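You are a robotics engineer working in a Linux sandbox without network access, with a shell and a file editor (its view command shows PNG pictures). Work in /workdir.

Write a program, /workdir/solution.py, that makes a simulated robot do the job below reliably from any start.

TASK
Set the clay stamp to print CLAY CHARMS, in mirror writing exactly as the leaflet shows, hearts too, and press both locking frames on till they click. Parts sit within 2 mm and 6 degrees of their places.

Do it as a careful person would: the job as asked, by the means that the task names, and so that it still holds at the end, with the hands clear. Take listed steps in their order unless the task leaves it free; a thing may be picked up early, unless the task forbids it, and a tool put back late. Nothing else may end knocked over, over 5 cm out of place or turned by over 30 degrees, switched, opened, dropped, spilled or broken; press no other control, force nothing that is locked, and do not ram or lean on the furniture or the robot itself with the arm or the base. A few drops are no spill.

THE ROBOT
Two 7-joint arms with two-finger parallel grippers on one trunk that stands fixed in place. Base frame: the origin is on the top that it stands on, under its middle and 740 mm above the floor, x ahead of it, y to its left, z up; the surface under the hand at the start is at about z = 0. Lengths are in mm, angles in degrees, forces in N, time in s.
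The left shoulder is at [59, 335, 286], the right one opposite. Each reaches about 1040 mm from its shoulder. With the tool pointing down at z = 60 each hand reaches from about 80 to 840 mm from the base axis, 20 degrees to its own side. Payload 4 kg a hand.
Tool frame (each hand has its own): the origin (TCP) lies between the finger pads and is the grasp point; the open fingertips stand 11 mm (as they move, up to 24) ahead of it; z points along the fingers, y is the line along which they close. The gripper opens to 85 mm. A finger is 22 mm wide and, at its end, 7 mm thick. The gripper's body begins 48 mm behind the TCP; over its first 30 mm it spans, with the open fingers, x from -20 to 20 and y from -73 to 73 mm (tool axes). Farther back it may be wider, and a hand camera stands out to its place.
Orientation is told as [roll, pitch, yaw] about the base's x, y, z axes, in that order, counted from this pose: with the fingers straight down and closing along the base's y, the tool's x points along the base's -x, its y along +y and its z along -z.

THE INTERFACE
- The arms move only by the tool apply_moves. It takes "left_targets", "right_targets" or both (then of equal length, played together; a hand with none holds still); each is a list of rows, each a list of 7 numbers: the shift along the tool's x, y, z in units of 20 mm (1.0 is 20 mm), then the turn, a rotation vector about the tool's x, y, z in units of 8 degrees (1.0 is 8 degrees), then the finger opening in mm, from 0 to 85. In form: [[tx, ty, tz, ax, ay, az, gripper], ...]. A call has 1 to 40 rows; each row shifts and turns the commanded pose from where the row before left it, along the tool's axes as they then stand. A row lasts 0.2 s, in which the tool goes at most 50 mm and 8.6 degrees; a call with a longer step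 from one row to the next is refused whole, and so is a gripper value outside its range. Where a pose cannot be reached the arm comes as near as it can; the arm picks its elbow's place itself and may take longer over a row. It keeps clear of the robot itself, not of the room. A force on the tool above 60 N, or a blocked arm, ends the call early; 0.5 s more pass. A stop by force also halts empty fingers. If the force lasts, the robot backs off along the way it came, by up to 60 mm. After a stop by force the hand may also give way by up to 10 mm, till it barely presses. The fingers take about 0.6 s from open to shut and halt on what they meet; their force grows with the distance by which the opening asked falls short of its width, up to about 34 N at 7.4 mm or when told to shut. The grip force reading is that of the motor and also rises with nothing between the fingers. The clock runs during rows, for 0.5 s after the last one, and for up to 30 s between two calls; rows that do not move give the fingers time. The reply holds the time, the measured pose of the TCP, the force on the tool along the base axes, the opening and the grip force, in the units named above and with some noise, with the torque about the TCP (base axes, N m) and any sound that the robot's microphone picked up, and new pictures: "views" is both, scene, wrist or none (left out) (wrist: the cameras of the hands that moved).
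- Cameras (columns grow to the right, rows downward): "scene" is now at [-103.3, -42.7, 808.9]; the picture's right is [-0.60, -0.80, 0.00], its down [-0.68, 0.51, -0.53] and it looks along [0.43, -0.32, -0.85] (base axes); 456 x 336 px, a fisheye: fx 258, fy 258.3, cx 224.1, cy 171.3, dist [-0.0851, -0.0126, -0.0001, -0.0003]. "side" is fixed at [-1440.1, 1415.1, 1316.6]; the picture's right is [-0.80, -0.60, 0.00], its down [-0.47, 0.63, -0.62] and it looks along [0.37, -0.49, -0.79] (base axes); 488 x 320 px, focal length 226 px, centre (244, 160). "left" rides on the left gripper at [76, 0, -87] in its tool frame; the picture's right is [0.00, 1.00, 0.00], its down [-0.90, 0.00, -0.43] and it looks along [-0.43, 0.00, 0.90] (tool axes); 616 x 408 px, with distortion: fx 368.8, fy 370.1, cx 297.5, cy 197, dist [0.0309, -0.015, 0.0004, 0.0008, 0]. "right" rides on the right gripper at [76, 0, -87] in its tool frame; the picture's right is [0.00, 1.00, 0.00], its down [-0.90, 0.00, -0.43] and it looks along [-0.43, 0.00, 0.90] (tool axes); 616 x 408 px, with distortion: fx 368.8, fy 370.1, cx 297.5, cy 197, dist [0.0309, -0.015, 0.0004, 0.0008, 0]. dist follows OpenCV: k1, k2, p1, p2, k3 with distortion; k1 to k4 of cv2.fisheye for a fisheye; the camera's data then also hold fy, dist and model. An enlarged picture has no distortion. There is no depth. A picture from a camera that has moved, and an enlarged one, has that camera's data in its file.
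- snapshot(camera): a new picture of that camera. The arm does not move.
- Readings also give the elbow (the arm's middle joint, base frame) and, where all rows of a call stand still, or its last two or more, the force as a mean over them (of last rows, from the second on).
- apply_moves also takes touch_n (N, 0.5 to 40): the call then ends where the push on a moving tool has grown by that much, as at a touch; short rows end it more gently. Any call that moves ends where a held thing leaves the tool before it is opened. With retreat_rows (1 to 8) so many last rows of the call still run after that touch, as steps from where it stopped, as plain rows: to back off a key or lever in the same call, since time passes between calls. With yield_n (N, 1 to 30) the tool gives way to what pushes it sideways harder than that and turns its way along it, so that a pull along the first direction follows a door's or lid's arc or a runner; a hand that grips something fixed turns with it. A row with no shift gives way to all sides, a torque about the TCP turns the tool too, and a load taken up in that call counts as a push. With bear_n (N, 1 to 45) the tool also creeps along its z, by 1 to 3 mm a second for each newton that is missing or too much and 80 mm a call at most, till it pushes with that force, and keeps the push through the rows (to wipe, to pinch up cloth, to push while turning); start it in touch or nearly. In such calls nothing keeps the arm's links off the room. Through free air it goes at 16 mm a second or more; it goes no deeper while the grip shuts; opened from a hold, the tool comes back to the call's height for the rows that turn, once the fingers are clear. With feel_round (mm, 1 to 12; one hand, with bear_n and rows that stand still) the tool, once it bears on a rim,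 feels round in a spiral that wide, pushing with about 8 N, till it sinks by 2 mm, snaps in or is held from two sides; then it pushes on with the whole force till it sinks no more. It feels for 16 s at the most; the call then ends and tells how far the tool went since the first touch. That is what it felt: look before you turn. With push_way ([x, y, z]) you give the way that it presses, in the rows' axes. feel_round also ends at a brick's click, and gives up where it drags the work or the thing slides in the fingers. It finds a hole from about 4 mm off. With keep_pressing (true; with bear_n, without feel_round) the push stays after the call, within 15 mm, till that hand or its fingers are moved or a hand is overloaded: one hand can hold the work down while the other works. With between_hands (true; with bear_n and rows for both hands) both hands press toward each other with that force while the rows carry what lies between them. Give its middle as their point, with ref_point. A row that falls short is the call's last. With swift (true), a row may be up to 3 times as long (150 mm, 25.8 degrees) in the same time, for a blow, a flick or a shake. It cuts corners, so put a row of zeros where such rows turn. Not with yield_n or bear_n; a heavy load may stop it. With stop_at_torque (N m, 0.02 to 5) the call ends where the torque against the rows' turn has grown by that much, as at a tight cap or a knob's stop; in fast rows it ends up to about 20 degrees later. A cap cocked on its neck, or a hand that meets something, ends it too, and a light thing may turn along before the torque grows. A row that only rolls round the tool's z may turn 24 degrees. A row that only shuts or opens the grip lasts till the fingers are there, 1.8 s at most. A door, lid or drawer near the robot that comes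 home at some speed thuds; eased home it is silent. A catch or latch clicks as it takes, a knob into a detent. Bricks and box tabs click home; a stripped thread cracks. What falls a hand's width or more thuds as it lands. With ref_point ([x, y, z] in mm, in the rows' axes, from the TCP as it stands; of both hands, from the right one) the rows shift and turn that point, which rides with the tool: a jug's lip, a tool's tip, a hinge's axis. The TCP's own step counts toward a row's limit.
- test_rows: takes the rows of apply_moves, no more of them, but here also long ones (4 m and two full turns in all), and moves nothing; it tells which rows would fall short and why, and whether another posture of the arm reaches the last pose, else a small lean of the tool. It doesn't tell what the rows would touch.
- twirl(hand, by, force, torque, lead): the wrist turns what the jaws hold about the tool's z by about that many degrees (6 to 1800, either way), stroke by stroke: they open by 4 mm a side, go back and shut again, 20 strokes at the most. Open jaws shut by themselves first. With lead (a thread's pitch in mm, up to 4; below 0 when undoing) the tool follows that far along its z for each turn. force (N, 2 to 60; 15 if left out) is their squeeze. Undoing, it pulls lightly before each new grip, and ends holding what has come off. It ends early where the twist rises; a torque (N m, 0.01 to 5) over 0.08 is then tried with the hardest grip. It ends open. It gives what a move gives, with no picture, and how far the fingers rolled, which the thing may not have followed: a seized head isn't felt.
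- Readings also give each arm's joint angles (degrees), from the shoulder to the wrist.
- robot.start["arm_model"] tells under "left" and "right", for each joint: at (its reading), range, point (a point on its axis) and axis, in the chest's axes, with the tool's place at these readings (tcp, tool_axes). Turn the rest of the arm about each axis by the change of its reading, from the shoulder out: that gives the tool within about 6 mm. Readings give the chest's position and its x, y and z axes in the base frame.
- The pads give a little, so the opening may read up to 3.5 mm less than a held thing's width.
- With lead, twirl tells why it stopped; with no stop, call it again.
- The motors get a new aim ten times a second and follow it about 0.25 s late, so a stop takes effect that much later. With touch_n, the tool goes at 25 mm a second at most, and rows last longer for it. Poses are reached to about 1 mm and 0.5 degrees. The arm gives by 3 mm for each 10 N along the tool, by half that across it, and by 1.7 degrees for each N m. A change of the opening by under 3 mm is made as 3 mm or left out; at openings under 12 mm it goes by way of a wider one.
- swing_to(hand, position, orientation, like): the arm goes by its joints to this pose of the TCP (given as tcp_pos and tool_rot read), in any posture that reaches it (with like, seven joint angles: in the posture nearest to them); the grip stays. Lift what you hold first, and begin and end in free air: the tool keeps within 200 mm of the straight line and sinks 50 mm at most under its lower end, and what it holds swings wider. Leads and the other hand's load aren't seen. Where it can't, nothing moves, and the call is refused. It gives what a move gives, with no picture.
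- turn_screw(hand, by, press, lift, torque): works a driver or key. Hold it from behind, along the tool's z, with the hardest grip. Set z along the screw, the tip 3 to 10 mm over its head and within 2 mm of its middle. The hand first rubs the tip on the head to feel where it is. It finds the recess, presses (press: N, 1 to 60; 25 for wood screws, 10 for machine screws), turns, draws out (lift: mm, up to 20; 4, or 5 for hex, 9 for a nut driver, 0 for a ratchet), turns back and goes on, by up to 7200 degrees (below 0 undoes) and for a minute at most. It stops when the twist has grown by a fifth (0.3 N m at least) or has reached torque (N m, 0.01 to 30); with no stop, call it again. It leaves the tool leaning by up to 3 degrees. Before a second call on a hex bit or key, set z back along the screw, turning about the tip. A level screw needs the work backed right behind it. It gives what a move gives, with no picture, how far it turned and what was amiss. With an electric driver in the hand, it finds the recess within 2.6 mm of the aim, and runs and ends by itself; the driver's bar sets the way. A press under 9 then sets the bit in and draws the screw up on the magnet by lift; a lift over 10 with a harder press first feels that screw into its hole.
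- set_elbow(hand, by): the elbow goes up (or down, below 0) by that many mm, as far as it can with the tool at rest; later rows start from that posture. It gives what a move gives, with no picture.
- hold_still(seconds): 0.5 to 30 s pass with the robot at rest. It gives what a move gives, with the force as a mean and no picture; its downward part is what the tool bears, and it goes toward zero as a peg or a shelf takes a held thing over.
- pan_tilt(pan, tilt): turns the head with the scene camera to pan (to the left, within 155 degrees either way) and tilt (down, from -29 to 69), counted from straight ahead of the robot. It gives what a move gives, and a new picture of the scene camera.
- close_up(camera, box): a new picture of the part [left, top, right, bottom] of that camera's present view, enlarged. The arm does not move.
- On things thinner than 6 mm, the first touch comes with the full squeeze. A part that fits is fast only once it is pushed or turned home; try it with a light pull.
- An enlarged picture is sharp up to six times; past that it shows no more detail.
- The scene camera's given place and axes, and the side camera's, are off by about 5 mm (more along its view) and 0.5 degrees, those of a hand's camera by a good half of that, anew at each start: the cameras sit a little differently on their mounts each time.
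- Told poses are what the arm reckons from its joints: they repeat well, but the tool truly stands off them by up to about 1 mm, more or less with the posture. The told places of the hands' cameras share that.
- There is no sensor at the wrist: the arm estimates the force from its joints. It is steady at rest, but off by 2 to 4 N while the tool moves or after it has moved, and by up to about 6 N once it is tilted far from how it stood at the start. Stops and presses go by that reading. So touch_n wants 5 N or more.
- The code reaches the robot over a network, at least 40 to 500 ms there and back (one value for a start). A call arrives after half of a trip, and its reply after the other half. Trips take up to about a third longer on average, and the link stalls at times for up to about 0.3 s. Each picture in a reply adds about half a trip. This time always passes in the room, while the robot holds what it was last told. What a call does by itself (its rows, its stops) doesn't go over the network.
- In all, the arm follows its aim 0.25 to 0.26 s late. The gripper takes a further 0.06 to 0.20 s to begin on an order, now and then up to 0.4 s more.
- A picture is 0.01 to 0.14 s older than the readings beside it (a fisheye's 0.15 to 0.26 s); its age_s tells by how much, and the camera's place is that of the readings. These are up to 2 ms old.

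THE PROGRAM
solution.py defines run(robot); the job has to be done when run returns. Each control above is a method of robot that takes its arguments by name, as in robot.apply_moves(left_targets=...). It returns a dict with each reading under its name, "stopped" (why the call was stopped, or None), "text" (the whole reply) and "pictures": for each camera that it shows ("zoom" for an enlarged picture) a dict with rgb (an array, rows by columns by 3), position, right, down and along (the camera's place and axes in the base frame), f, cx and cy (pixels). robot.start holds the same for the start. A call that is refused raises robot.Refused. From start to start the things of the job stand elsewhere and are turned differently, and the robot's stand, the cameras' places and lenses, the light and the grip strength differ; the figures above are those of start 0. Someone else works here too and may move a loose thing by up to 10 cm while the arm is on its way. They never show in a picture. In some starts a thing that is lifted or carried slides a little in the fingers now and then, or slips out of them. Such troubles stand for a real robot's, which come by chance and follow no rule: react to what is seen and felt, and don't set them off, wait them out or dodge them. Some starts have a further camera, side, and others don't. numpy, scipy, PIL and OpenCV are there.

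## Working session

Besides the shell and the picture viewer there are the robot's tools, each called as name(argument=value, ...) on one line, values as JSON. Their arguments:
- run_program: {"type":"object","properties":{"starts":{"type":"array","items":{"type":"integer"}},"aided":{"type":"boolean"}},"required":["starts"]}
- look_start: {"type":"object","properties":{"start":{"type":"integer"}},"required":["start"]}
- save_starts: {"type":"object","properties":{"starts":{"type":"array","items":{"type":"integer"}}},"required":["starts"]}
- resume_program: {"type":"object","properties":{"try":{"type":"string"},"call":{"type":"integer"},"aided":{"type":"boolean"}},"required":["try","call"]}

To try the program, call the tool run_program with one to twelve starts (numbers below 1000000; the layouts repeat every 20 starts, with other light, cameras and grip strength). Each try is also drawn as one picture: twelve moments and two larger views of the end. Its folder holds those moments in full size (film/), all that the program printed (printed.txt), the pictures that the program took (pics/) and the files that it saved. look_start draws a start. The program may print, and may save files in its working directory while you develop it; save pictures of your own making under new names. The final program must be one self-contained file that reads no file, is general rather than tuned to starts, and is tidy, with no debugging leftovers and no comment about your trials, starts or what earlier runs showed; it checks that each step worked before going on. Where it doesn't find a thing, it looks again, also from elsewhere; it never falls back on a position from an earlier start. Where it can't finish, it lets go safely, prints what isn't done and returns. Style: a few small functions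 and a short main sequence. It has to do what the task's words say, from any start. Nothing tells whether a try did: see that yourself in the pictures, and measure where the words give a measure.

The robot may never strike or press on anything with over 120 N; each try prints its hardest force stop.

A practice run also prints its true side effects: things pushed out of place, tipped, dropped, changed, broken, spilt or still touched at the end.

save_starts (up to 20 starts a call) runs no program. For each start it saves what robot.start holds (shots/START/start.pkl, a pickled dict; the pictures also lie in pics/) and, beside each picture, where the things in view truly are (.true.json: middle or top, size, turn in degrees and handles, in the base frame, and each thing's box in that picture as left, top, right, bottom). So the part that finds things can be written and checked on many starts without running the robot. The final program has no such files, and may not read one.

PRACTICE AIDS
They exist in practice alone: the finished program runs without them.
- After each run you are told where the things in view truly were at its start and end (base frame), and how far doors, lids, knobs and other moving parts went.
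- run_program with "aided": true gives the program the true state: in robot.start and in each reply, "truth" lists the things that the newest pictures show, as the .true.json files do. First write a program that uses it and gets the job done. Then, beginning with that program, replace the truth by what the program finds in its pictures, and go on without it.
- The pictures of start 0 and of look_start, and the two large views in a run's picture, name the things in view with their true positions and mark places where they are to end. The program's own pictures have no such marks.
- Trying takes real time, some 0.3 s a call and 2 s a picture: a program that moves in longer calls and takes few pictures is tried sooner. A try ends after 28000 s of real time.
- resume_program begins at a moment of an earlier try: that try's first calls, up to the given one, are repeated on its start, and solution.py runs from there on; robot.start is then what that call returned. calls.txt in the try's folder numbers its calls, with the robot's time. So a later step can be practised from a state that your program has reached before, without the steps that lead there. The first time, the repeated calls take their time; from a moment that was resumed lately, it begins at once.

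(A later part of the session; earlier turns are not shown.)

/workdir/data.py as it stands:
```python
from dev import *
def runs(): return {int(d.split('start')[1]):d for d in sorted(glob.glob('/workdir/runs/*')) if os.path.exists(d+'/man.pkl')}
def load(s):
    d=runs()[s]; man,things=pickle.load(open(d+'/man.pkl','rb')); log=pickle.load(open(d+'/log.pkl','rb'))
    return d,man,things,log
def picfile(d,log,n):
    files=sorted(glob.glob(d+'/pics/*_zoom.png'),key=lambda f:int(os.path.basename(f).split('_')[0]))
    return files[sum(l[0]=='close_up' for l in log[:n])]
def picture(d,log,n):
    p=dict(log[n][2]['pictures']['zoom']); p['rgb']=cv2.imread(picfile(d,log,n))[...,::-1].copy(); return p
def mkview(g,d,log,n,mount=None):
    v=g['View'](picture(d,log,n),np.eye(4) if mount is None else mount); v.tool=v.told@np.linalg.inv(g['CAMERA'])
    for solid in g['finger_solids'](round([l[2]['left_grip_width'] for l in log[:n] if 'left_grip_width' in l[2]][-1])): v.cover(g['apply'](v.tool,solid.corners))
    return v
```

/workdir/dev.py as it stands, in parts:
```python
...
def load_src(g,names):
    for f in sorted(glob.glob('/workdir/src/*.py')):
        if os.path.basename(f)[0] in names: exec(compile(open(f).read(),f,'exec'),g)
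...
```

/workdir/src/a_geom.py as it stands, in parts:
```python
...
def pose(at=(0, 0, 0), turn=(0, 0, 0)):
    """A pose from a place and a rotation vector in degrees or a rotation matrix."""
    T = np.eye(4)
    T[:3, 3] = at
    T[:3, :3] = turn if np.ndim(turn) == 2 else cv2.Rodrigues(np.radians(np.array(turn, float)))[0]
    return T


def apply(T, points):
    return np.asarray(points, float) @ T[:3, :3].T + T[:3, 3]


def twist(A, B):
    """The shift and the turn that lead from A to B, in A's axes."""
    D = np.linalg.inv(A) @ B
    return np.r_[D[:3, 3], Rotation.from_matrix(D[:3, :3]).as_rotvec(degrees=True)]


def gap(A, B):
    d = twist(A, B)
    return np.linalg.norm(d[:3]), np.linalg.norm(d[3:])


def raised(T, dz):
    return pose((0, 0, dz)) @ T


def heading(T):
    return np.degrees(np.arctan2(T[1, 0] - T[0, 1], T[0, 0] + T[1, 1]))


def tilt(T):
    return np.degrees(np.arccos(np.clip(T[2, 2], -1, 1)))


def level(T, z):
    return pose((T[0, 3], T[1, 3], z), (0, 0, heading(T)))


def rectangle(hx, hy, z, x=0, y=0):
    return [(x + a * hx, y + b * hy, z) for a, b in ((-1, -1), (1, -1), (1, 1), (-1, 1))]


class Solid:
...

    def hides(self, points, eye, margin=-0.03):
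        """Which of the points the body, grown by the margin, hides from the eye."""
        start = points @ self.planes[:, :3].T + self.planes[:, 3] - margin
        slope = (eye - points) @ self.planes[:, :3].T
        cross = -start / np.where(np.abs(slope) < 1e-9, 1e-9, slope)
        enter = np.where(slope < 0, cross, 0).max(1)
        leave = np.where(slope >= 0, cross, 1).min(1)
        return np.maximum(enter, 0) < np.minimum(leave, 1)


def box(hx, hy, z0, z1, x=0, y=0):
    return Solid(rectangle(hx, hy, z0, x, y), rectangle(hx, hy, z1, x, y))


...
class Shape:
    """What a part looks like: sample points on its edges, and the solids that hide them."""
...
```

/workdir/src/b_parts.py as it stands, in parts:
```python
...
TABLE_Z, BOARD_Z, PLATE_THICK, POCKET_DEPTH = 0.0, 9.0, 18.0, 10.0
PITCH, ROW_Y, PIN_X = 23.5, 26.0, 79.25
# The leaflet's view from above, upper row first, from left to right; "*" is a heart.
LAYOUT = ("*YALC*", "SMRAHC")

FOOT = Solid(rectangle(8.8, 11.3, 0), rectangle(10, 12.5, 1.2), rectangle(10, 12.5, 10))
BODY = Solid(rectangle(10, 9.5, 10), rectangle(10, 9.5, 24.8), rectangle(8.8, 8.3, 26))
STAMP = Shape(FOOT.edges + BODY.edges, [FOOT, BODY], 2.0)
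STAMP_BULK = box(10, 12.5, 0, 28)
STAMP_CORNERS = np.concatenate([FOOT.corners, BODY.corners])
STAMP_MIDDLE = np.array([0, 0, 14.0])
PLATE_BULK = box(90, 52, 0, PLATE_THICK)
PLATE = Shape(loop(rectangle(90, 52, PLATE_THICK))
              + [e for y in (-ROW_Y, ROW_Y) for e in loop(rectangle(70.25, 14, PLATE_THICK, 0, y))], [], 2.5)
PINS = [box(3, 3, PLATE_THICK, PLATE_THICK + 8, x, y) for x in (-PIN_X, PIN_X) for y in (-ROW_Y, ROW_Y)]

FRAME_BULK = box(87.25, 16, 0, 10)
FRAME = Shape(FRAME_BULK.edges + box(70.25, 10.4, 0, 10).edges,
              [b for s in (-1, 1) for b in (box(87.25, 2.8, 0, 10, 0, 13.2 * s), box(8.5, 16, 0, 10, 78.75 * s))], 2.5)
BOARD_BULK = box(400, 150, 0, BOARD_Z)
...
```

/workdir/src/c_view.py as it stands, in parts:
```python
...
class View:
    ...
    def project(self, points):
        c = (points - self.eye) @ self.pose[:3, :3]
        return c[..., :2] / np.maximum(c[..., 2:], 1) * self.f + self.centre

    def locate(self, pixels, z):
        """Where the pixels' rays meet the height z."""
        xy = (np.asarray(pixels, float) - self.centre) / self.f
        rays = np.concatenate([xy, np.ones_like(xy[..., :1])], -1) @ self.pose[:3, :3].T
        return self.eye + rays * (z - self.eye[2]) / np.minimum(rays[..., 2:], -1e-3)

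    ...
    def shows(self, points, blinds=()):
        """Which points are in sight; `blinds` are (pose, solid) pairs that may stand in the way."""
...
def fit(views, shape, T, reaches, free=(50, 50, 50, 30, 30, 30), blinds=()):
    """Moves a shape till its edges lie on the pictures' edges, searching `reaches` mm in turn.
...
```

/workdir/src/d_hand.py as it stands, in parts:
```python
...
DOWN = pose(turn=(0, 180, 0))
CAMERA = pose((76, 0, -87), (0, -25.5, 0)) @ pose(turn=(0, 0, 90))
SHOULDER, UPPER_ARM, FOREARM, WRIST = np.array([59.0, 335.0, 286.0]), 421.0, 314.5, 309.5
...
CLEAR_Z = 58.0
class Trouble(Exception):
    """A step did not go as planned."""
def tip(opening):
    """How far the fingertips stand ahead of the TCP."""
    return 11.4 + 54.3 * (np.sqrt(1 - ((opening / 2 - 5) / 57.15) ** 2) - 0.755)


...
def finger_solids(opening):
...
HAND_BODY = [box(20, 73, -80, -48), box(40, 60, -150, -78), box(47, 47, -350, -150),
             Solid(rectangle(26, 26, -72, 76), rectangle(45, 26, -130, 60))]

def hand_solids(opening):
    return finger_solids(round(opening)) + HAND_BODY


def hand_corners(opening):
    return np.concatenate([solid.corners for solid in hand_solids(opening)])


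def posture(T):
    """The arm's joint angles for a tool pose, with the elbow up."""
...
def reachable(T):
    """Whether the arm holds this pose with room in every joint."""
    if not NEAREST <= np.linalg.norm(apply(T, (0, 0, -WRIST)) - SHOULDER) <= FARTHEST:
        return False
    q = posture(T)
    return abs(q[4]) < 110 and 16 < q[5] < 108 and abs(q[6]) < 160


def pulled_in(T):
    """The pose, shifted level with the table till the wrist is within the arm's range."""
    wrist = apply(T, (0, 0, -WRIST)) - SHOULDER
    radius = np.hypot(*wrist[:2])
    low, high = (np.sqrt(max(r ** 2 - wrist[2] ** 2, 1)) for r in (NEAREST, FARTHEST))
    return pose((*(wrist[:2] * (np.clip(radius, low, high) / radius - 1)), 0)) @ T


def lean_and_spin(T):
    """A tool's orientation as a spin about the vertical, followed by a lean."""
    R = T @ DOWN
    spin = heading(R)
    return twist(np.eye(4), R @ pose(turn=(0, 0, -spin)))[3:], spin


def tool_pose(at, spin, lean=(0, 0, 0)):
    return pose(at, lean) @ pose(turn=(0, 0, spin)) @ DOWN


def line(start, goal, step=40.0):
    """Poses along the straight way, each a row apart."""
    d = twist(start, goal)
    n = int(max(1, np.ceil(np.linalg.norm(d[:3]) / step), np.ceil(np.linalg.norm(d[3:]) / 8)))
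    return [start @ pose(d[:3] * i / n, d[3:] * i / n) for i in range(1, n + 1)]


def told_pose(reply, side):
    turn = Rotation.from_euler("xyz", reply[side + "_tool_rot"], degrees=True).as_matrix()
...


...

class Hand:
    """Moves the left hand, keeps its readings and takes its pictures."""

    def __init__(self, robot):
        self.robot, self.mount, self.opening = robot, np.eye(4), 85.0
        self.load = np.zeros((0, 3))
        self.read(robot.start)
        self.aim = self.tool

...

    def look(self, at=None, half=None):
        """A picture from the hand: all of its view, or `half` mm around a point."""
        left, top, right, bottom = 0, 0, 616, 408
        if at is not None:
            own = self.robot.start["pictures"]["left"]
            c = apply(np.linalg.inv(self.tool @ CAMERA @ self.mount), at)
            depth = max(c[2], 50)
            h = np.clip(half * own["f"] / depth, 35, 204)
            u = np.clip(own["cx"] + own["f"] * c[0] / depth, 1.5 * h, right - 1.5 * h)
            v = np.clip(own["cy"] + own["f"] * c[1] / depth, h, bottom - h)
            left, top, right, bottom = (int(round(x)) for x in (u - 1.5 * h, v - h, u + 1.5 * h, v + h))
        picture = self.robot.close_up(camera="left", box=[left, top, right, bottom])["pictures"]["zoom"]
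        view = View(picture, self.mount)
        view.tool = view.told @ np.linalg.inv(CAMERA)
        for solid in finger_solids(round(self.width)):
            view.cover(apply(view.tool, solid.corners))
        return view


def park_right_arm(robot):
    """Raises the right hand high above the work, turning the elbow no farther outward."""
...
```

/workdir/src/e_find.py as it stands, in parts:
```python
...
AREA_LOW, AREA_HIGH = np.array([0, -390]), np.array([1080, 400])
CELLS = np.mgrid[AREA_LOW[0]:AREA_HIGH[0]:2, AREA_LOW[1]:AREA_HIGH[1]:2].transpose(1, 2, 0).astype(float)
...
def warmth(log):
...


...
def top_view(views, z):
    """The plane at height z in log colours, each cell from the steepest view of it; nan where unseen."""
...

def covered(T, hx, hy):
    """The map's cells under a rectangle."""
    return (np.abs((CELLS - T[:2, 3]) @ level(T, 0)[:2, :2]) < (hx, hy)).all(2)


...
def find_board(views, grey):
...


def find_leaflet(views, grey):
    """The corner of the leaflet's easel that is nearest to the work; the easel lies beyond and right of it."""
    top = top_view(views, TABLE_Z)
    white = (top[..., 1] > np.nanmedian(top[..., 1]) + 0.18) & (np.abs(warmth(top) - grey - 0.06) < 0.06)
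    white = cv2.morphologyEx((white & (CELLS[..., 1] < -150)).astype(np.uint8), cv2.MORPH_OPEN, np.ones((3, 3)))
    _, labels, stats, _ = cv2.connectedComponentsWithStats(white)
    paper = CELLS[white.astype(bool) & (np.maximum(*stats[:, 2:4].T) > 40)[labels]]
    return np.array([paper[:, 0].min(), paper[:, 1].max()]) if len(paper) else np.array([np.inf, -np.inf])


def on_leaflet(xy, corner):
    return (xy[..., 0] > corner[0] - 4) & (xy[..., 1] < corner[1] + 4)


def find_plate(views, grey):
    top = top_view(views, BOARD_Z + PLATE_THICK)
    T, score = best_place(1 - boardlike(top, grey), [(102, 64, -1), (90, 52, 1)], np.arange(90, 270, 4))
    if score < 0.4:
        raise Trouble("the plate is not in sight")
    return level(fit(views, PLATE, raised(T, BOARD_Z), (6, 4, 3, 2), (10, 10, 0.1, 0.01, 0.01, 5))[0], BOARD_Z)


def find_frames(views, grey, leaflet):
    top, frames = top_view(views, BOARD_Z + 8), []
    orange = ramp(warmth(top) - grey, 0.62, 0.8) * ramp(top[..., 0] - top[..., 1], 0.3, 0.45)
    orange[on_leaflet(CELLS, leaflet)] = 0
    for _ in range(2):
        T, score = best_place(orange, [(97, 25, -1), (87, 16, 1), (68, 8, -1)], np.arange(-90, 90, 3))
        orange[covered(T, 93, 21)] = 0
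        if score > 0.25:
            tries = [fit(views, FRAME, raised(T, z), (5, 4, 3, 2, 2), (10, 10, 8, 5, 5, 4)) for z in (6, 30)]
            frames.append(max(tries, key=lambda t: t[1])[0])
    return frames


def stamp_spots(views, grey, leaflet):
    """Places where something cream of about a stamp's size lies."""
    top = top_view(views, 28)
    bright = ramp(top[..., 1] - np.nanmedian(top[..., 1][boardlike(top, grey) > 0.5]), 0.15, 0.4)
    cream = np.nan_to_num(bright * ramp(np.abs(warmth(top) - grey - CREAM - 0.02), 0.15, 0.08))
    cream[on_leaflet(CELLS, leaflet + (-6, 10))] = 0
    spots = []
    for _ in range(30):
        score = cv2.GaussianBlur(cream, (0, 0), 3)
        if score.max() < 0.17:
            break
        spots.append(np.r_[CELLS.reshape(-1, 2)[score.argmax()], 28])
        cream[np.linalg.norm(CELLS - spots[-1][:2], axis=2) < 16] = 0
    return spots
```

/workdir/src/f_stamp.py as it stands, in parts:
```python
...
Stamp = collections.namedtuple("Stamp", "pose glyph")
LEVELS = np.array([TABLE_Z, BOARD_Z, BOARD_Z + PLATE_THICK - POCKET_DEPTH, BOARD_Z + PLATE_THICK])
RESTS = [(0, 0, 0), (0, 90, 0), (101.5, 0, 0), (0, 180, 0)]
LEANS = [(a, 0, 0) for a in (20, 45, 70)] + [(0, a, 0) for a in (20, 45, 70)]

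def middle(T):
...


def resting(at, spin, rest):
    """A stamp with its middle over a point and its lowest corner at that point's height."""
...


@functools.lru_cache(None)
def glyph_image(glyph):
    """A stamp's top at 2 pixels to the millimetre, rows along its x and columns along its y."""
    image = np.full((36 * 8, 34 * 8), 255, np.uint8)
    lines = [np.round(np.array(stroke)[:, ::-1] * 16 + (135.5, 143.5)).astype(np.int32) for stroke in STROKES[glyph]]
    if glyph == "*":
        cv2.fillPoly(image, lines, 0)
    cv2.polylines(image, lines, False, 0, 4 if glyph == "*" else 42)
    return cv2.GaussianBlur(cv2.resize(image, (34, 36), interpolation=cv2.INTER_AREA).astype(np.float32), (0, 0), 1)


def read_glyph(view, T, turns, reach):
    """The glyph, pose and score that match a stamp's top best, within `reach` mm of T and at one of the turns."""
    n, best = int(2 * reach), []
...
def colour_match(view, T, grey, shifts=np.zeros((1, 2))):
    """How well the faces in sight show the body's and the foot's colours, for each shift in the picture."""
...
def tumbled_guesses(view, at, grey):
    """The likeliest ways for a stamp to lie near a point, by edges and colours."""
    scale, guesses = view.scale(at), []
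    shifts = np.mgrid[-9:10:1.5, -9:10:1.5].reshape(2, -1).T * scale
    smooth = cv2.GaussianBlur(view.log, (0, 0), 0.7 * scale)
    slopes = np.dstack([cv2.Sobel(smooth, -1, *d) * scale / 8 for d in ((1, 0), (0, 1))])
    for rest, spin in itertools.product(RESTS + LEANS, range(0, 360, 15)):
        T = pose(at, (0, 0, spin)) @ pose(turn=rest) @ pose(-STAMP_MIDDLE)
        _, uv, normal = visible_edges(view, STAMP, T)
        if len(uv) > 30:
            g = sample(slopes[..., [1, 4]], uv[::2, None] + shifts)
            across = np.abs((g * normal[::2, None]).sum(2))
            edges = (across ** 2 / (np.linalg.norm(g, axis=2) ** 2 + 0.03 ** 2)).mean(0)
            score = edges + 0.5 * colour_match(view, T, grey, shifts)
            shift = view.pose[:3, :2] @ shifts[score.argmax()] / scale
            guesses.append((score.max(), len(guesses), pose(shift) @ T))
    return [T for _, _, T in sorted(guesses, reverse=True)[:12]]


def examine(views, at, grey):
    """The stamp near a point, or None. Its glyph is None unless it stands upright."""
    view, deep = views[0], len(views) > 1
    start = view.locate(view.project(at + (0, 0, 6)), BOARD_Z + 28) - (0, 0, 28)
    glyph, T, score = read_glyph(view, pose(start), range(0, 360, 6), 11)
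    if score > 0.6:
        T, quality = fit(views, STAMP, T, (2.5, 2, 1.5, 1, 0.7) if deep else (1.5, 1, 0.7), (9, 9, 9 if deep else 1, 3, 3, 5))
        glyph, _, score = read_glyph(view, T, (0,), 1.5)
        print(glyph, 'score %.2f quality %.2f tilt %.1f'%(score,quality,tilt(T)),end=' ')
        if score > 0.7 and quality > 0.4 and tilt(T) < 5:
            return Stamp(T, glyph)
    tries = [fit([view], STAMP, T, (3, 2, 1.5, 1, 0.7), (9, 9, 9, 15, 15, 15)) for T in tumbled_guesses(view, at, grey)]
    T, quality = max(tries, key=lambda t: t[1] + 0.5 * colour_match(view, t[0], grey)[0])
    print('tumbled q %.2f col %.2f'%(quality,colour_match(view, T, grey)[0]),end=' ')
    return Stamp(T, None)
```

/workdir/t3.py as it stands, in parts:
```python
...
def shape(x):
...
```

```bash
cd /workdir && python - <<'E'
s=open('src/a_geom.py').read()
s=s.replace('''def raised(T, dz):''','''def angle(A, B):
    return np.degrees(np.arccos(np.clip(((A[:3, :3] * B[:3, :3]).sum() - 1) / 2, -1, 1)))


def raised(T, dz):''')
s=s.replace('''def gap(A, B):
    d = twist(A, B)
    return np.linalg.norm(d[:3]), np.linalg.norm(d[3:])
''','''def gap(A, B):
    return np.linalg.norm(A[:3, 3] - B[:3, 3])
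''')
s=s.replace('''    def hides(self''','''    def skin(self, spacing):
        """Points on the edges and under the faces, about that far apart."""
        low, high = self.corners.min(0), self.corners.max(0)
        grid = np.stack(np.meshgrid(*(np.arange(a, b, spacing) for a, b in zip(low, high))), -1).reshape(-1, 3)
        lines = [np.linspace(a, b, int(np.linalg.norm(b - a) / spacing) + 2) for a, b in self.edges]
        return np.concatenate([grid[np.abs(self.distance(grid) + spacing / 2) <= spacing / 2], *lines])

    def hides(self''')
open('src/a_geom.py','w').write(s)

s=open('src/b_parts.py').read()
s=s.replace('''STAMP_BULK = box(10, 12.5, 0, 28)
''','''HEAD = box(10, 9.5, 10, 28)
''')
s=s.replace('''PINS = [''','''PLATE_ENDS = Shape([((s * x, y - h, PLATE_THICK), (s * x, y + h, PLATE_THICK))
                    for s in (-1, 1) for x, y, h in ((90, 0, 52), (70.25, ROW_Y, 14), (70.25, -ROW_Y, 14))], [], 2.5)
PINS = [''')
s=s.replace('''LAYOUT = ("*YALC*", "SMRAHC")
''','''LAYOUT = ("*YALC*", "SMRAHC")
SLOTS = list(itertools.product(range(2), range(6)))
SYMMETRIC = "HS"
''')
open('src/b_parts.py','w').write(s)

s=open('src/d_hand.py').read()
s=s.replace('''def hand_solids(opening):
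    return finger_solids(round(opening)) + HAND_BODY


def hand_corners(opening):
    return np.concatenate([solid.corners for solid in hand_solids(opening)])
''','''@functools.lru_cache(None)
def hand_points(opening):
    return np.concatenate([s.skin(5) for s in finger_solids(opening)] + [s.skin(14) for s in HAND_BODY])


def backed(T, mm=45):
    return T @ pose((0, 0, -mm))


def leaflet_height(xy, corner):
    """A generous bound on the height of the leaflet, which leans away from its near corner."""
    return np.where(xy[..., 0] > corner[0] - 10, np.clip(1.5 * (corner[1] + 14 - xy[..., 1]), 0, 290), 0)
''')
s=s.replace('''def lean_and_spin(T):''','''def off_mast(T):
    """The pose, shifted away from the head's mast till the hand can spin freely."""
    return pose((*(T[:2, 3] * max(0, 140 / np.hypot(*T[:2, 3]) - 1)), 0)) @ T


def lean_and_spin(T):''')
a=s.index("class Hand:"); b=s.index("    def look(self")
s=s[:a]+'''Load = collections.namedtuple("Load", "shape grasp width origin")


class Hand:
    """Moves the left hand, keeps its readings and takes its pictures."""

    def __init__(self, robot):
        self.robot, self.mount, self.opening, self.load = robot, np.eye(4), 85, None
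        self.clear_z, self.leaflet = CLEAR_Z, (np.inf, 0)
        self.read(robot.start)
        self.aim, self.trust = self.tool, 1

    def read(self, reply):
        self.reply, self.tool, self.width = reply, told_pose(reply, "left"), reply["left_grip_width"]

    def follow(self, path, still=0, **options):
        """Plays the poses as rows. Returns whether the last one was reached."""
        path = list(path)
        path += [path[-1] if path else self.aim] * still
        for first in range(0, len(path), 40):
            rows = []
            for T in path[first:first + 40]:
                rows.append([*(twist(self.aim, T) / (20, 20, 20, 8, 8, 8)).tolist(), float(self.opening)])
                self.aim = T
            self.read(self.robot.apply_moves(left_targets=rows, views="none", **options))
            if self.reply["stopped"] or "short by" in self.reply["text"]:
                self.aim, self.trust = self.tool, 1
                return False
        return True

    def glide(self, path):
        """Moves through free air, where the readings also tell what the arm is really aiming at."""
        if not self.follow(path, still=1):
            raise Trouble(self.reply["stopped"] or "a pose was out of reach")
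        self.trust = min(self.trust + 1, 8)
        drift = twist(self.aim, self.tool)
        drift /= self.trust if np.abs(drift).max() < 2 else 1.3
        self.aim = self.aim @ pose(drift[:3], drift[3:])

    def feel(self, goal, force, step=4):
        """Goes straight to the goal, slowly, and stops at a touch. Returns whether it got there."""
        return self.follow(line(self.aim, goal, step), touch_n=force)

    def grip(self, opening):
        """Sets the fingers and waits till they are there."""
        self.opening = opening
        self.follow([], still=2)

    def lifted(self, T):
        """The pose, raised till the hand and its load pass over everything on the table."""
        points = apply(T, hand_points(max(self.opening, 20)))
        if self.load:
            points = np.concatenate([points, apply(T @ np.linalg.inv(self.load.grasp), self.load.shape.points)])
        floor = np.maximum(self.clear_z, leaflet_height(points, self.leaflet) + 10)
        return raised(T, max(0, (floor - points[:, 2]).max()))

    def rise(self):
        self.glide(line(self.aim, pulled_in(self.lifted(self.aim)), 20))

    def route(self, goal):
        """Up, across and down to the goal, spinning the way that the last joint allows."""
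        start, end = pulled_in(self.lifted(self.aim)), pulled_in(self.lifted(goal))
        (lean0, spin0), (lean1, spin1) = lean_and_spin(start), lean_and_spin(end)
        q0, q1 = posture(start), posture(end)
        q0[6] += 360 * round((self.reply["left_joint angles"][6] - q0[6]) / 360)
        spin1 += 360 * round((spin0 + q0[6] - q1[6] + q0[0] - q1[0] - spin1) / 360)
        turn = np.hypot(spin1 - spin0, np.linalg.norm(lean1 - lean0))
        path = line(self.aim, start, 20)
        if turn > 10 or gap(start, end) > 70:
            for t in np.linspace(0, 1, int(max(gap(start, end) / 42, turn / 7.8)) + 2):
                at = start[:3, 3] * (1 - t) + end[:3, 3] * t
                T = tool_pose(at, spin0 * (1 - t) + spin1 * t, lean0 * (1 - t) + lean1 * t)
                path += line(path[-1], pulled_in(self.lifted(off_mast(T))), 48)
        return path + line(path[-1], end, 25) + line(end, goal, 20)

    def travel(self, goal, opening=None):
        self.opening = self.opening if opening is None else opening
        self.glide(self.route(goal))

    def hover(self, goal, opening=None):
        """Travels as near to the goal as the arm's range and the things below allow."""
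        self.travel(pulled_in(self.lifted(goal)), opening)

'''+s[b:]
open('src/d_hand.py','w').write(s)

s=open('src/e_find.py').read()
s=s.replace("def find_plate(views, grey):","def find_plate(views, grey, turn):").replace("np.arange(90, 270, 4))","turn + np.arange(-90, 90, 4))")
s=s.replace("def find_frames(views, grey, leaflet):","def find_frames(views, grey, taken):").replace("orange[on_leaflet(CELLS, leaflet)] = 0","orange[taken] = 0")
s=s.replace("(5, 4, 3, 2, 2), (10, 10, 8, 5, 5, 4)) for z in (6, 30)]","(5, 4, 3, 2, 2), (10, 10, 1, 1, 3, 4)) for z in (9, 33)]")
s=s.replace("def stamp_spots(views, grey, leaflet):","def stamp_spots(views, grey, taken):").replace("cream[on_leaflet(CELLS, leaflet + (-6, 10))] = 0","cream[taken] = 0")
s=s.replace('''def on_leaflet(xy, corner):
    return (xy[..., 0] > corner[0] - 4) & (xy[..., 1] < corner[1] + 4)


''','')
s=s.replace("np.array([np.inf, -np.inf])","(np.inf, 0)")
s=s.replace('''def covered(T, hx, hy):
    """The map's cells under a rectangle."""
    return (np.abs((CELLS - T[:2, 3]) @ level(T, 0)[:2, :2]) < (hx, hy)).all(2)''','''def covered(xy, T, hx, hy):
    """Which places lie under a rectangle."""
    return (np.abs((xy - T[:2, 3]) @ level(T, 0)[:2, :2]) < (hx, hy)).all(-1)''').replace("covered(T, 93, 21)","covered(CELLS, T, 93, 21)")
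open('src/e_find.py','w').write(s)

s=open('src/f_stamp.py').read()
s=s[:s.index("def examine(")]+'''def examine(views, at, grey, blinds):
    """The stamp near a point, or None. Its glyph is None unless it stands upright."""
    view = views[0]

    def best_fit(guesses, reaches):
        tries = [fit(views, STAMP, T, reaches, (9, 9, 9, 15, 15, 15), blinds) for T in guesses]
        return max(tries, key=lambda t: t[1] + 0.5 * colour_match(view, t[0], grey)[0], default=(None, 0))

    _, T, score = read_glyph(view, pose(at - STAMP_MIDDLE), range(0, 360, 6), 13)
    T, quality = best_fit([T @ pose(turn=(0, 0, a)) for a in (-10, 0, 10) if score > 0.75], (2.5, 2, 1.5, 1, 0.7, 0.5))
    if quality < 0.55:
        T, quality = best_fit(tumbled_guesses(view, at, grey), (3, 2.5, 2, 1.5, 1, 0.7, 0.5))
    if quality < 0.45:
        return None
    if tilt(T) > 5:
        return Stamp(T, None)
    glyph, read, score = read_glyph(view, T, (0, 180), 1.5)
    return Stamp(pose(T[:3, 3], read[:3, :3]), glyph if score > 0.8 else None)
'''
s=s.replace("RESTS = [(0, 0, 0), (0, 90, 0), (101.5, 0, 0), (0, 180, 0)]","UPRIGHT, LYING = [(0, 0, 0)], [(0, 90, 0), (101.5, 0, 0), (0, -90, 0), (-101.5, 0, 0)]")
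s=s.replace("LEANS = [(a, 0, 0) for a in (20, 45, 70)] + [(0, a, 0) for a in (20, 45, 70)]","LEANING = [(a, 0, 0) for a in (20, 45, 70, 180)] + [(0, a, 0) for a in (20, 45, 70)]")
s=s.replace("RESTS + LEANS","UPRIGHT + LYING[:2] + LEANING")
open('src/f_stamp.py','w').write(s)
E
cat > src/g_plan.py <<'E'


# ---------------------------------------------------------------- choosing grasps

Grasp = collections.namedtuple("Grasp", "pose width cost")
Plan = collections.namedtuple("Plan", "cost grasp opening target")

CROWDING = {8: 0.0, 5: 0.1, 3: 0.4, 2: 1.0, 1: 2.5}


class Terrain:
    """The height of everything on the table, a cell to the millimetre, grown by the margins of CROWDING."""

    def __init__(self, bodies, leaflet):
        self.xy = np.mgrid[AREA_LOW[0]:AREA_HIGH[0], AREA_LOW[1]:AREA_HIGH[1]].transpose(1, 2, 0)
        height = np.zeros(self.xy.shape[:2], np.float32)
        for corners in sorted((apply(T, solid.corners) for T, solid in bodies), key=lambda c: c[:, 2].max()):
            outline = cv2.convexHull(((corners[:, :2] - AREA_LOW)[:, ::-1] * 16).round().astype(np.int32))
            cv2.fillConvexPoly(height, outline, corners[:, 2].max(), shift=4)
        for (x, y), radius, top in (((0, 0), 55, 90), ((0, 0), 22, 900), ((40, 335), 90, 300), ((40, -335), 90, 300)):
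            cv2.circle(height, (int(y - AREA_LOW[1]), int(x - AREA_LOW[0])), radius, top, -1)
        height[:, 0] = 900
        self.height = np.maximum(height, leaflet_height(self.xy, leaflet)).astype(np.float32)
        self.grown = {m: cv2.dilate(self.height, cv2.getStructuringElement(cv2.MORPH_ELLIPSE, (2 * m - 1,) * 2))
                      for m in CROWDING}

    def crowding(self, T, opening):
        """What it costs to hold the hand there: little with room to spare, infinite where it can't be."""
        points = apply(T, hand_points(opening))
        i, j = np.clip((points[:, :2] - AREA_LOW).round().astype(int), 0, np.subtract(self.height.shape, 1)).T
        cost = next((c for m, c in CROWDING.items() if (points[:, 2] > self.grown[m][i, j] + 2.5).all()), np.inf)
        return cost if cost < np.inf and reachable(T) and reachable(backed(T)) else np.inf

    def free_spots(self, near):
        """Three roomy, flat places that the hand reaches well, on the way between the given points."""
        floor = np.minimum(self.height, BOARD_Z + 1).round()
        flat = (floor <= BOARD_Z) & (cv2.morphologyEx(floor, cv2.MORPH_GRADIENT, np.ones((3, 3))) == 0)
        room = cv2.distanceTransform(flat.astype(np.uint8), cv2.DIST_L2, 5)[::5, ::5]
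        xy, spots = self.xy[::5, ::5], []
        score = np.minimum(room, 55) - 0.03 * sum(np.linalg.norm(xy - p[:2], axis=2) for p in near)
        score[(np.abs(np.linalg.norm(xy - SHOULDER[:2], axis=2) - 530) > 100) | (np.abs(xy[..., 1]) > 200)] = -np.inf
        for _ in range(3):
            i, j = np.unravel_index(score.argmax(), score.shape)
            spots.append(np.r_[xy[i, j], floor[5 * i, 5 * j]])
            score[np.linalg.norm(xy - xy[i, j], axis=2) < 100] = -np.inf
        return spots


@functools.lru_cache(None)
def stamp_grasps(most_lean, least_area):
    """Tool poses in a stamp's axes at which the pads lie on two sides of its body and miss its foot."""
    side, grasps = np.mgrid[-9.5:10, 0:1, 0.5:25].reshape(3, -1).T, []
    for lean, depth, slide in itertools.product(range(-most_lean, most_lean + 1, 10), (0, 3, 6), range(-8, 9, 2)):
        G = pose((0, 0, 19)) @ DOWN @ pose(turn=(0, lean, 0)) @ pose((slide, 0, depth - tip(19)))
        x, _, z = apply(np.linalg.inv(G), side).T
        touched = side[(np.abs(x) < 11) & (z < tip(19)), 2]
        area = (touched > 10).sum()
        for spin in (0, 90, 180, 270):
            if area >= least_area and (spin % 180 or touched.min() > 12):
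                cost = max(0, 1 - area / 220) * 1.5 + 0.01 * abs(slide) + (0.05 if spin % 180 else 0)
                grasps.append(Grasp(pose(turn=(0, 0, spin)) @ G, 20 if spin % 180 else 19, cost))
    return grasps


@functools.lru_cache(None)
def frame_grasps():
    """Tool poses in a frame's axes that take it across its width, best a little toward the camera's end."""
    grasps = []
    for spin, lean, slide in itertools.product((0, 180), range(-24, 25, 8), range(-50, 51, 10)):
        G = pose((slide, 0, 3.4 + 11 * abs(np.sin(np.radians(lean))))) @ DOWN @ pose(turn=(0, lean, 0))
        grasps.append(Grasp(pose(turn=(0, 0, spin)) @ backed(G, tip(32)), 32, abs(slide + 10) / 40 + abs(lean) / 16))
    return grasps


def best_plan(terrain, tool, thing, grasps, targets, worst):
    """The cheapest way to take a thing and set it on one of the (cost, pose) targets, or None."""
    def effort(T, before):
        lean = tilt(T @ DOWN)
        return (lean / 50) ** 2 + angle(T, before) / 600 if lean < 66 else np.inf

    best = Plan(np.inf, None, None, None)
    for cost, grasp in sorted(((g.cost + effort(thing @ g.pose, tool), g) for g in grasps), key=lambda c: c[0]):
        if cost >= best.cost:
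            break
        pick = thing @ grasp.pose
        crowding, opening = min((terrain.crowding(pick, grasp.width + more) + extra, grasp.width + more)
                                for more, extra in ((12, 0), (7, 0.3)))
        if crowding > worst:
            continue
        ranked = [(cost + crowding + extra + effort(T @ grasp.pose, pick), T) for extra, T in targets]
        for total, target in sorted(ranked, key=lambda c: c[0]):
            place = target @ grasp.pose
            if total >= best.cost or apply(place, hand_points(grasp.width))[:, 2].min() < middle(target)[2] - 13:
                break
            total += max(terrain.crowding(place, grasp.width + more) for more in (0, 8))
            if total < best.cost:
                best = Plan(total, grasp, opening, target)
    return best if best.grasp else None
E
cat > src/h_bench.py <<'E'


# ---------------------------------------------------------------- what is known of the table

# Where the hand's camera surveys from: its x, and how far the tool leans outward.
STATIONS = ((760, 25), (530, 25), (330, 25), (300, 0))
SURVEY_Y = (-20, 130, -90)


class Bench:
    """The hand, the loose things, and the slots and rows that are done."""

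    def __init__(self, robot):
        self.hand = Hand(robot)
        self.board, self.plate, self.grey = None, pose(turn=(0, 0, 180)), 0.0
        self.stamps, self.frames, self.filled, self.locked = [], [], set(), set()
        self.surveys, self.calibrated = 0, False

    def row_pose(self, row):
        return self.plate @ pose((0, ROW_Y * (1 - 2 * row), PLATE_THICK))

    def slot_pose(self, slot):
        return self.row_pose(slot[0]) @ pose(((slot[1] - 2.5) * PITCH, 0, -POCKET_DEPTH))

    def floor(self, at):
        on_board = BOARD_Z if covered(at[:2], self.board, 402, 152) else TABLE_Z
        return self.plate[2, 3] + PLATE_THICK if covered(at[:2], self.plate, 90, 52) else on_board

    def mounted(self):
        """The bodies that stand on the plate."""
        return ([(self.slot_pose(slot), HEAD) for slot in self.filled]
                + [(self.row_pose(row), bar) for row in self.locked for bar in FRAME.solids])

    def terrain(self, but=None):
        bodies = [(self.board, BOARD_BULK), *((self.plate, solid) for solid in (PLATE_BULK, *PINS)), *self.mounted()]
        bodies += [(stamp.pose, solid) for stamp in self.stamps if stamp is not but for solid in (FOOT, HEAD)]
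        return Terrain(bodies + [(T, FRAME_BULK) for T in self.frames if T is not but], self.hand.leaflet)

    def examine(self, views, at):
        """The stamp near a point, set down on what bears it; two views tell that height themselves."""
        stamp = examine(views, at, self.grey, [(self.plate, PLATE_BULK), *self.mounted()])
        if stamp is None:
            return None
        T, ray = stamp.pose, middle(stamp.pose) - views[0].eye
        lowest = apply(T, STAMP_CORNERS)[:, 2].min()
        if len(views) == 1:
            T = pose(ray / ray[2] * (self.floor(middle(T)) - lowest)) @ T
        nearest = LEVELS[np.abs(LEVELS - T[2, 3]).argmin()]
        return stamp._replace(pose=level(T, nearest) if tilt(T) < 3 and abs(nearest - T[2, 3]) < 2.5 else T)

    def sits_in(self, stamp, slot):
        glyph, place = LAYOUT[slot[0]][slot[1]], self.slot_pose(slot)
        turn = angle(stamp.pose, place)
        return (stamp.glyph == glyph and gap(stamp.pose, place) < 2.5
                and (min(turn, 180 - turn) if glyph in SYMMETRIC else turn) < 5)


def station(x, y, lean):
    T = tool_pose((0, 0, 0), 180, (0, -lean, 0))
    return pulled_in(pose((x, y, 400) - (T @ CAMERA)[:3, 3]) @ T)


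def survey(bench):
    """Looks the whole table over, each time from another line, and reads the stamps that are new."""
    hand, views = bench.hand, []
    stations = [station(x, SURVEY_Y[bench.surveys % len(SURVEY_Y)], lean) for x, lean in STATIONS]
    bench.surveys += 1
    for T in stations:
        hand.travel(T, 85)
        views.append(hand.look())
    bench.grey = np.nanpercentile(warmth(top_view(views, TABLE_Z)), 30)
    bench.plate = find_plate(views, bench.grey, heading(bench.plate))
    if not bench.calibrated:
        calibrate(bench)
        for view in views:
            view.mount(hand.mount)
    if bench.board is None:
        hand.leaflet, bench.board = find_leaflet(views, bench.grey), find_board(views, bench.grey)
    taken = leaflet_height(CELLS, hand.leaflet) > 5
    for row in bench.locked:
        taken |= covered(CELLS, bench.row_pose(row), 100, 26)
    bench.frames = find_frames(views, bench.grey, taken)
    for slot in bench.filled:
        taken |= covered(CELLS, bench.slot_pose(slot), 17, 16)
    read_stamps(bench, stamp_spots(views, bench.grey, taken), stations, views)
    hand.clear_z = max([CLEAR_Z] + [middle(stamp.pose)[2] + 28 for stamp in bench.stamps])


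def read_stamps(bench, spots, stations, views):
    """Takes a close look at each spot where no stamp was known, from the station that sees it best."""
    def best_station(spot):
        around = spot + rectangle(22, 22, 0)
        return np.argmin([np.linalg.norm(view.eye - spot) + 500 * (~view.shows(around)).sum() for view in views])

    def known(spot, within):
        return any(np.linalg.norm((middle(stamp.pose) - spot)[:2]) < within for stamp in bench.stamps)

    bench.stamps = [stamp for stamp in bench.stamps
                    if any(np.linalg.norm((middle(stamp.pose) - spot)[:2]) < 8 for spot in spots)]
    for k in reversed(range(len(stations))):
        for spot in spots:
            if best_station(spot) == k and not known(spot, 14):
                if gap(bench.hand.aim, stations[k]) > 10:
                    bench.hand.travel(stations[k])
                spot = views[k].locate(views[k].project(spot), bench.floor(spot) + 20) - (0, 0, 6)
                stamp = bench.examine([bench.hand.look(spot, 34)], spot)
                if stamp and not known(middle(stamp.pose), 14):
                    bench.stamps.append(stamp)


def calibrate(bench):
    """Finds how the camera really sits on the hand, from three sides of the plate."""
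    hand, seen = bench.hand, []
    for spin in (180, 90, 0):
        hand.hover(tool_pose((*bench.plate[:2, 3], 110), spin), 85)
        view, blinds = hand.look(), bench.mounted()
        T, _ = fit([view], PLATE, bench.plate, (8, 6, 4, 3, 2), (50, 50, 3, 0.3, 0.3, 3), blinds)
        T, quality = fit([view], PLATE, T, (1.5, 1, 1, 0.7, 0.7), blinds=blinds)
        if quality < 0.5:
            raise Trouble("the plate is not where it was")
        seen.append((view.told, np.linalg.inv(view.pose) @ T))

    def misses(x):
        plate, mount = pose((*x[6:8], BOARD_Z), (0, 0, x[8])), pose(x[:3], x[3:6])
        return np.concatenate([twist(plate, told @ mount @ T) / (0.3, 0.3, 0.3, 0.15, 0.15, 0.15) for told, T in seen]
                              + [x[:6] / (3, 3, 3, 0.4, 0.4, 0.4)])

    found = least_squares(misses, np.r_[np.zeros(6), bench.plate[:2, 3], heading(bench.plate)])
    if np.abs(found.fun).max() > 6:
        raise Trouble("the views of the plate don't agree")
    x = found.x
    hand.mount, bench.plate, bench.calibrated = pose(x[:3], x[3:6]), pose((*x[6:8], BOARD_Z), (0, 0, x[8])), True


def refit_plate(bench, view, reaches, blinds=()):
    T, quality = fit([view], PLATE, bench.plate, reaches, (5, 5, 0.3, 0.05, 0.05, 2), [*bench.mounted(), *blinds])
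    if quality < 0.45:
        raise Trouble("the plate is not where it was")
    bench.plate = level(T, T[2, 3])


def look_at_plate(bench, tool):
    """Checks the plate's place, ends included, from above it with the tool turned as given."""
    hand = bench.hand
    camera_side = np.r_[(tool @ CAMERA)[:2, 3] - apply(tool, (0, 0, 100))[:2], 0]
    at = bench.plate[:3, 3] + 25 * camera_side / np.linalg.norm(camera_side) + (0, 0, 115)
    hand.hover(pose(at, tool[:3, :3]))
    view = hand.look()
    blinds = held_bodies(hand, view)
    refit_plate(bench, view, (4, 3, 2, 1.5, 1), blinds)
    if fit([view], PLATE_ENDS, bench.plate, (1.5,), (0.01,) * 6, [*bench.mounted(), *blinds])[1] < 0.4:
        raise Trouble("the plate is not where it was")
    return view
E
cat > src/i_work.py <<'E'


# ---------------------------------------------------------------- taking and setting down

def held_bodies(hand, view):
    if not hand.load:
        return []
    T = view.tool @ np.linalg.inv(hand.load.grasp)
    return [(T, solid) for solid in ((FOOT, HEAD) if hand.load.shape is STAMP else FRAME.solids)]


def two_views(hand, tool, at, half, opening):
    """Looks at a point from beside and from the place where the hand starts down to the tool pose."""
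    views = []
    for T in (backed(tool, 60) @ pose((-40, 0, 0)), backed(tool)):
        hand.hover(off_mast(T) if not views else T, opening)
        views.append(hand.look(at, half))
    return views


def take(hand, shape, thing, plan):
    tool = thing @ plan.grasp.pose
    hand.travel(backed(tool, 35), plan.opening)
    if not hand.feel(tool, 12):
        raise Trouble("the fingers met something on the way down")
    hand.grip(0)
    hand.load = Load(shape, np.linalg.inv(thing) @ hand.tool, plan.grasp.width, hand.aim)
    if abs(hand.width - plan.grasp.width) > 2.5:
        hand.grip(plan.opening)
        hand.load = None
        raise Trouble("the grip missed")


def measure_load(hand, view):
    """Finds how the load really lies between the pads, where it can only slide and pitch."""
    load = hand.load
    held = pose((0, -(np.linalg.inv(load.grasp))[1, 3], 0)) @ np.linalg.inv(load.grasp)
    closing = np.abs(load.grasp[:3, 1])
    free = np.r_[4 - 3.7 * closing, 0.6 + 8 * closing]
    for shifts in ([(0, 0, 0)], itertools.product((-4, 0, 4), (0, 4), (-16, -8, 0, 8, 16))):
        guesses = [view.tool @ pose((x, 0, z + 20), (0, pitch, 0)) @ backed(np.eye(4), 20) @ held for x, z, pitch in shifts]
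        T, quality = max((fit([view], load.shape, T, (2, 1.5, 1, 0.7, 0.5), free) for T in guesses), key=lambda t: t[1])
        if quality > 0.55:
            hand.load = load._replace(grasp=np.linalg.inv(T) @ view.tool)
            return
    raise Trouble("what the hand holds can't be made out")


def bring_over(hand, target, half):
    """Carries the load over its target and measures it there. Returns the picture."""
    hand.hover(target @ hand.load.grasp)
    view = hand.look(apply(hand.tool, (0, 0, 35)), half)
    measure_load(hand, view)
    return view


def lower(hand, target, force):
    """Lowers the load straight onto its target. Returns by how much it stays too high."""
    goal = target @ hand.load.grasp
    hand.glide(line(hand.aim, hand.lifted(goal), 10))
    hand.feel(raised(goal, -0.3), force)
    if hand.width < hand.load.width - 4:
        raise Trouble("the load slipped out")
    return hand.tool[2, 3] - goal[2, 3]


def release(hand):
    hand.grip(hand.load.width + 8)
    hand.load = None
    hand.rise()


def let_go(hand):
    """Sets what is still held back where it was taken, and lifts the hand clear."""
    if hand.load and hand.width > hand.load.width - 4:
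        hand.hover(hand.load.origin)
        hand.feel(hand.load.origin, 8)
        release(hand)
    hand.load = None
    hand.rise()


# ---------------------------------------------------------------- the steps

def plan_stamp(bench, stamp, slot):
    """A plan that puts the stamp in the slot, else one that stands it where it can be taken better."""
    terrain, tool, glyph = bench.terrain(but=stamp), bench.hand.aim, LAYOUT[slot[0]][slot[1]]
    pockets = [(0, bench.slot_pose(slot) @ pose(turn=(0, 0, turn))) for turn in (0, 180)
               if stamp.glyph == glyph and (turn == 0 or glyph in SYMMETRIC)]
    spots = terrain.free_spots([stamp.pose[:3, 3], bench.plate[:3, 3]])

    def stages(rests):
        poses = [(k, resting(spot, spin, rest)) for k, spot in enumerate(spots) for spin in range(0, 360, 30)
                 for rest in rests]
        return [(0.2 * k + 0.005 * abs(T[:2, 2] @ (T[:2, 3] - SHOULDER[:2])), T) for k, T in poses]

    options = [(pockets, stamp_grasps(20, 170)), (stages(UPRIGHT), stamp_grasps(100, 80))]
    options += [(stages(LYING), stamp_grasps(100, 80))] if tilt(stamp.pose) > 20 else []
    for worst, (targets, grasps) in itertools.product((1.3, 3), options):
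        plan = best_plan(terrain, tool, stamp.pose, grasps, targets, worst) if targets else None
        if plan:
            return plan, targets is pockets
    raise Trouble("a stamp can't be reached")


def choose_stamp(bench, glyph):
    """What strayed onto the plate comes first, then a stamp with that glyph, then one that can't be read."""
    def distance(stamp):
        return tilt(stamp.pose) * 10 + gap(stamp.pose, bench.plate)

    strays = [stamp for stamp in bench.stamps if covered(middle(stamp.pose)[:2], bench.plate, 92, 54)]
    fitting, unread = ([stamp for stamp in bench.stamps if stamp.glyph == g] for g in (glyph, None))
    if not strays + fitting + unread:
        raise Trouble(f"no stamp {glyph} is in sight")
    return min(strays or fitting or unread, key=distance)


def set_stamp(bench, slot):
    """Moves one stamp: into the slot if it can go there at once, else to a better place."""
    hand, rough = bench.hand, choose_stamp(bench, LAYOUT[slot[0]][slot[1]])
    plan, _ = plan_stamp(bench, rough, slot)
    at = middle(rough.pose)
    stamp = bench.examine(two_views(hand, rough.pose @ plan.grasp.pose, at, 36, plan.opening), at)
    bench.stamps = [other for other in bench.stamps if other is not rough]
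    if stamp is None:
        raise Trouble("a stamp is not where it was")
    if bench.sits_in(stamp, slot):
        bench.filled.add(slot)
        return
    if stamp.glyph not in (None, rough.glyph):
        bench.stamps.append(stamp)
        return
    plan, direct = plan_stamp(bench, stamp, slot)
    take(hand, STAMP, stamp.pose, plan)
    if direct:
        insert(bench, slot, np.linalg.inv(bench.plate) @ plan.target)
    else:
        restage(bench, plan.target, stamp.glyph)


def restage(bench, target, glyph):
    bring_over(bench.hand, target, 36)
    lower(bench.hand, target, 10)
    release(bench.hand)
    bench.stamps.append(Stamp(target, glyph))


def insert(bench, slot, place):
    """Lowers the held stamp into its pocket, lets go and checks how it sits."""
    hand = bench.hand
    look_at_plate(bench, bench.plate @ place @ hand.load.grasp)
    for _ in range(3):
        view = bring_over(hand, bench.plate @ place, 55)
        refit_plate(bench, view, (1.5, 1, 0.7), held_bodies(hand, view))
        if lower(hand, bench.plate @ place, 12) < 3.5:
            break
    else:
        raise Trouble("a stamp won't go into its pocket")
    release(hand)
    hand.hover(hand.aim @ pose((-25, 0, -15)))
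    at = middle(bench.slot_pose(slot))
    if not seated(bench, hand.look(at, 30), slot):
        raise Trouble("a stamp doesn't sit in its pocket")
    bench.filled.add(slot)


def seated(bench, view, slot):
    blinds = [(bench.plate, PLATE_BULK)] + [(bench.slot_pose(other), HEAD) for other in bench.filled - {slot}]
    T, quality = fit([view], STAMP, bench.slot_pose(slot), (1.5, 1, 0.7, 0.5), (3, 3, 3, 4, 4, 4), blinds)
    glyph, _, score = read_glyph(view, T, (0,), 1)
    return quality > 0.45 and score > 0.8 and bench.sits_in(Stamp(T, glyph), slot)
E
cat > src/z_main.py <<'E'


def next_step(bench):
    empty = [slot for slot in SLOTS if slot not in bench.filled]
    if empty:
        set_stamp(bench, empty[0])
    return bool(empty)


def run(robot):
    bench, lost = Bench(robot), True
    park_right_arm(robot)
    troubles = 0
    for _ in range(60):
        try:
            if lost:
                let_go(bench.hand)
                survey(bench)
                lost = False
            if not next_step(bench):
                break
        except Trouble as trouble:
            print(f"Looking again: {trouble}")
            lost = True
            troubles += 1
            if troubles > 3:
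                break
    let_go(bench.hand)
E
cat > t10.py <<'E'
from data import *
load_src(globals(),'abcdefghi')
class FakeHand:
    def __init__(s,views): s.views=list(views); s.mount=np.eye(4)
    def hover(s,*a): pass
    def look(s,*a): return s.views.pop(0)
import types
_ls=least_squares
def least_squares(*a,**k):
    r=_ls(*a,**k); print('maxres %.1f'%np.abs(r.fun).max(),end=' '); return r
for s in sorted(runs()):
    d,man,things,log=load(s); t0=time.time()
    views=[mkview(globals(),d,log,m[0]) for m in man if m[1]=='survey']
    b=Bench.__new__(Bench); b.filled=set(); b.locked=set(); b.grey=np.nanpercentile(warmth(top_view(views,0)),30)
    b.plate=find_plate(views,b.grey,180); b.hand=FakeHand([mkview(globals(),d,log,m[0]) for m in man if m[1]=='calib']); calibrate(b)
    M=b.hand.mount; pl=[t for t in things if t['size'][0]==180][0]
    print(s,twist(np.eye(4),M),'plate err',b.plate[:2,3]-pl['centre'][:2],'%.1f'%((heading(b.plate)-pl['yaw']+90)%180-90))
    for v in views: v.mount(M)
    b.board=find_board(views,b.grey)
    tb=[m for m in man if m[1]=='tumbled']
    for m1,m2 in zip(tb[::2],tb[1::2]):
        t=m1[3]; t0=time.time(); st=b.examine([mkview(globals(),d,log,m[0],M) for m in (m1,m2)],np.array(t['centre'])+(3,-3,3))
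        print('    tumbled',t['tilt'],middle(st.pose)-t['centre'],'tilt %.1f lowest %.1f'%(tilt(st.pose),apply(st.pose,STAMP_CORNERS)[:,2].min()),'%.1fs'%(time.time()-t0))
    E=[]
    for m in [m for m in man if m[1]=='stamp' and m[3]['tilt']<3][::3]:
        t=m[3]; st=b.examine([mkview(globals(),d,log,m[0],M)],np.array(t['centre'])+(3,-3,0)); E.append(middle(st.pose)-t['centre'])
    print('    survey err',np.mean(E,0),np.abs(E).max(0))
E
python t10.py
```

```text
maxres 3.2 0 [-3.06 -1.33 -2.22  0.17 -0.2  -0.02] plate err [0.24 0.63] -0.2
    tumbled 90 [ 0.38  0.32 -0.11] tilt 90.2 lowest -0.2 1.8s
    survey err [0.66 1.94 0.  ] [1.13 2.19 0.  ]
maxres 8.2 Traceback (most recent call last):
  File "/workdir/t10.py", line 15, in <module>
    b.plate=find_plate(views,b.grey,180); b.hand=FakeHand([mkview(globals(),d,log,m[0]) for m in man if m[1]=='calib']); calibrate(b)
                                                                                                                         ~~~~~~~~~^^^
  File "/workdir/src/h_bench.py", line 130, in calibrate
    raise Trouble("the views of the plate don't agree")
Trouble: the views of the plate don't agree
```

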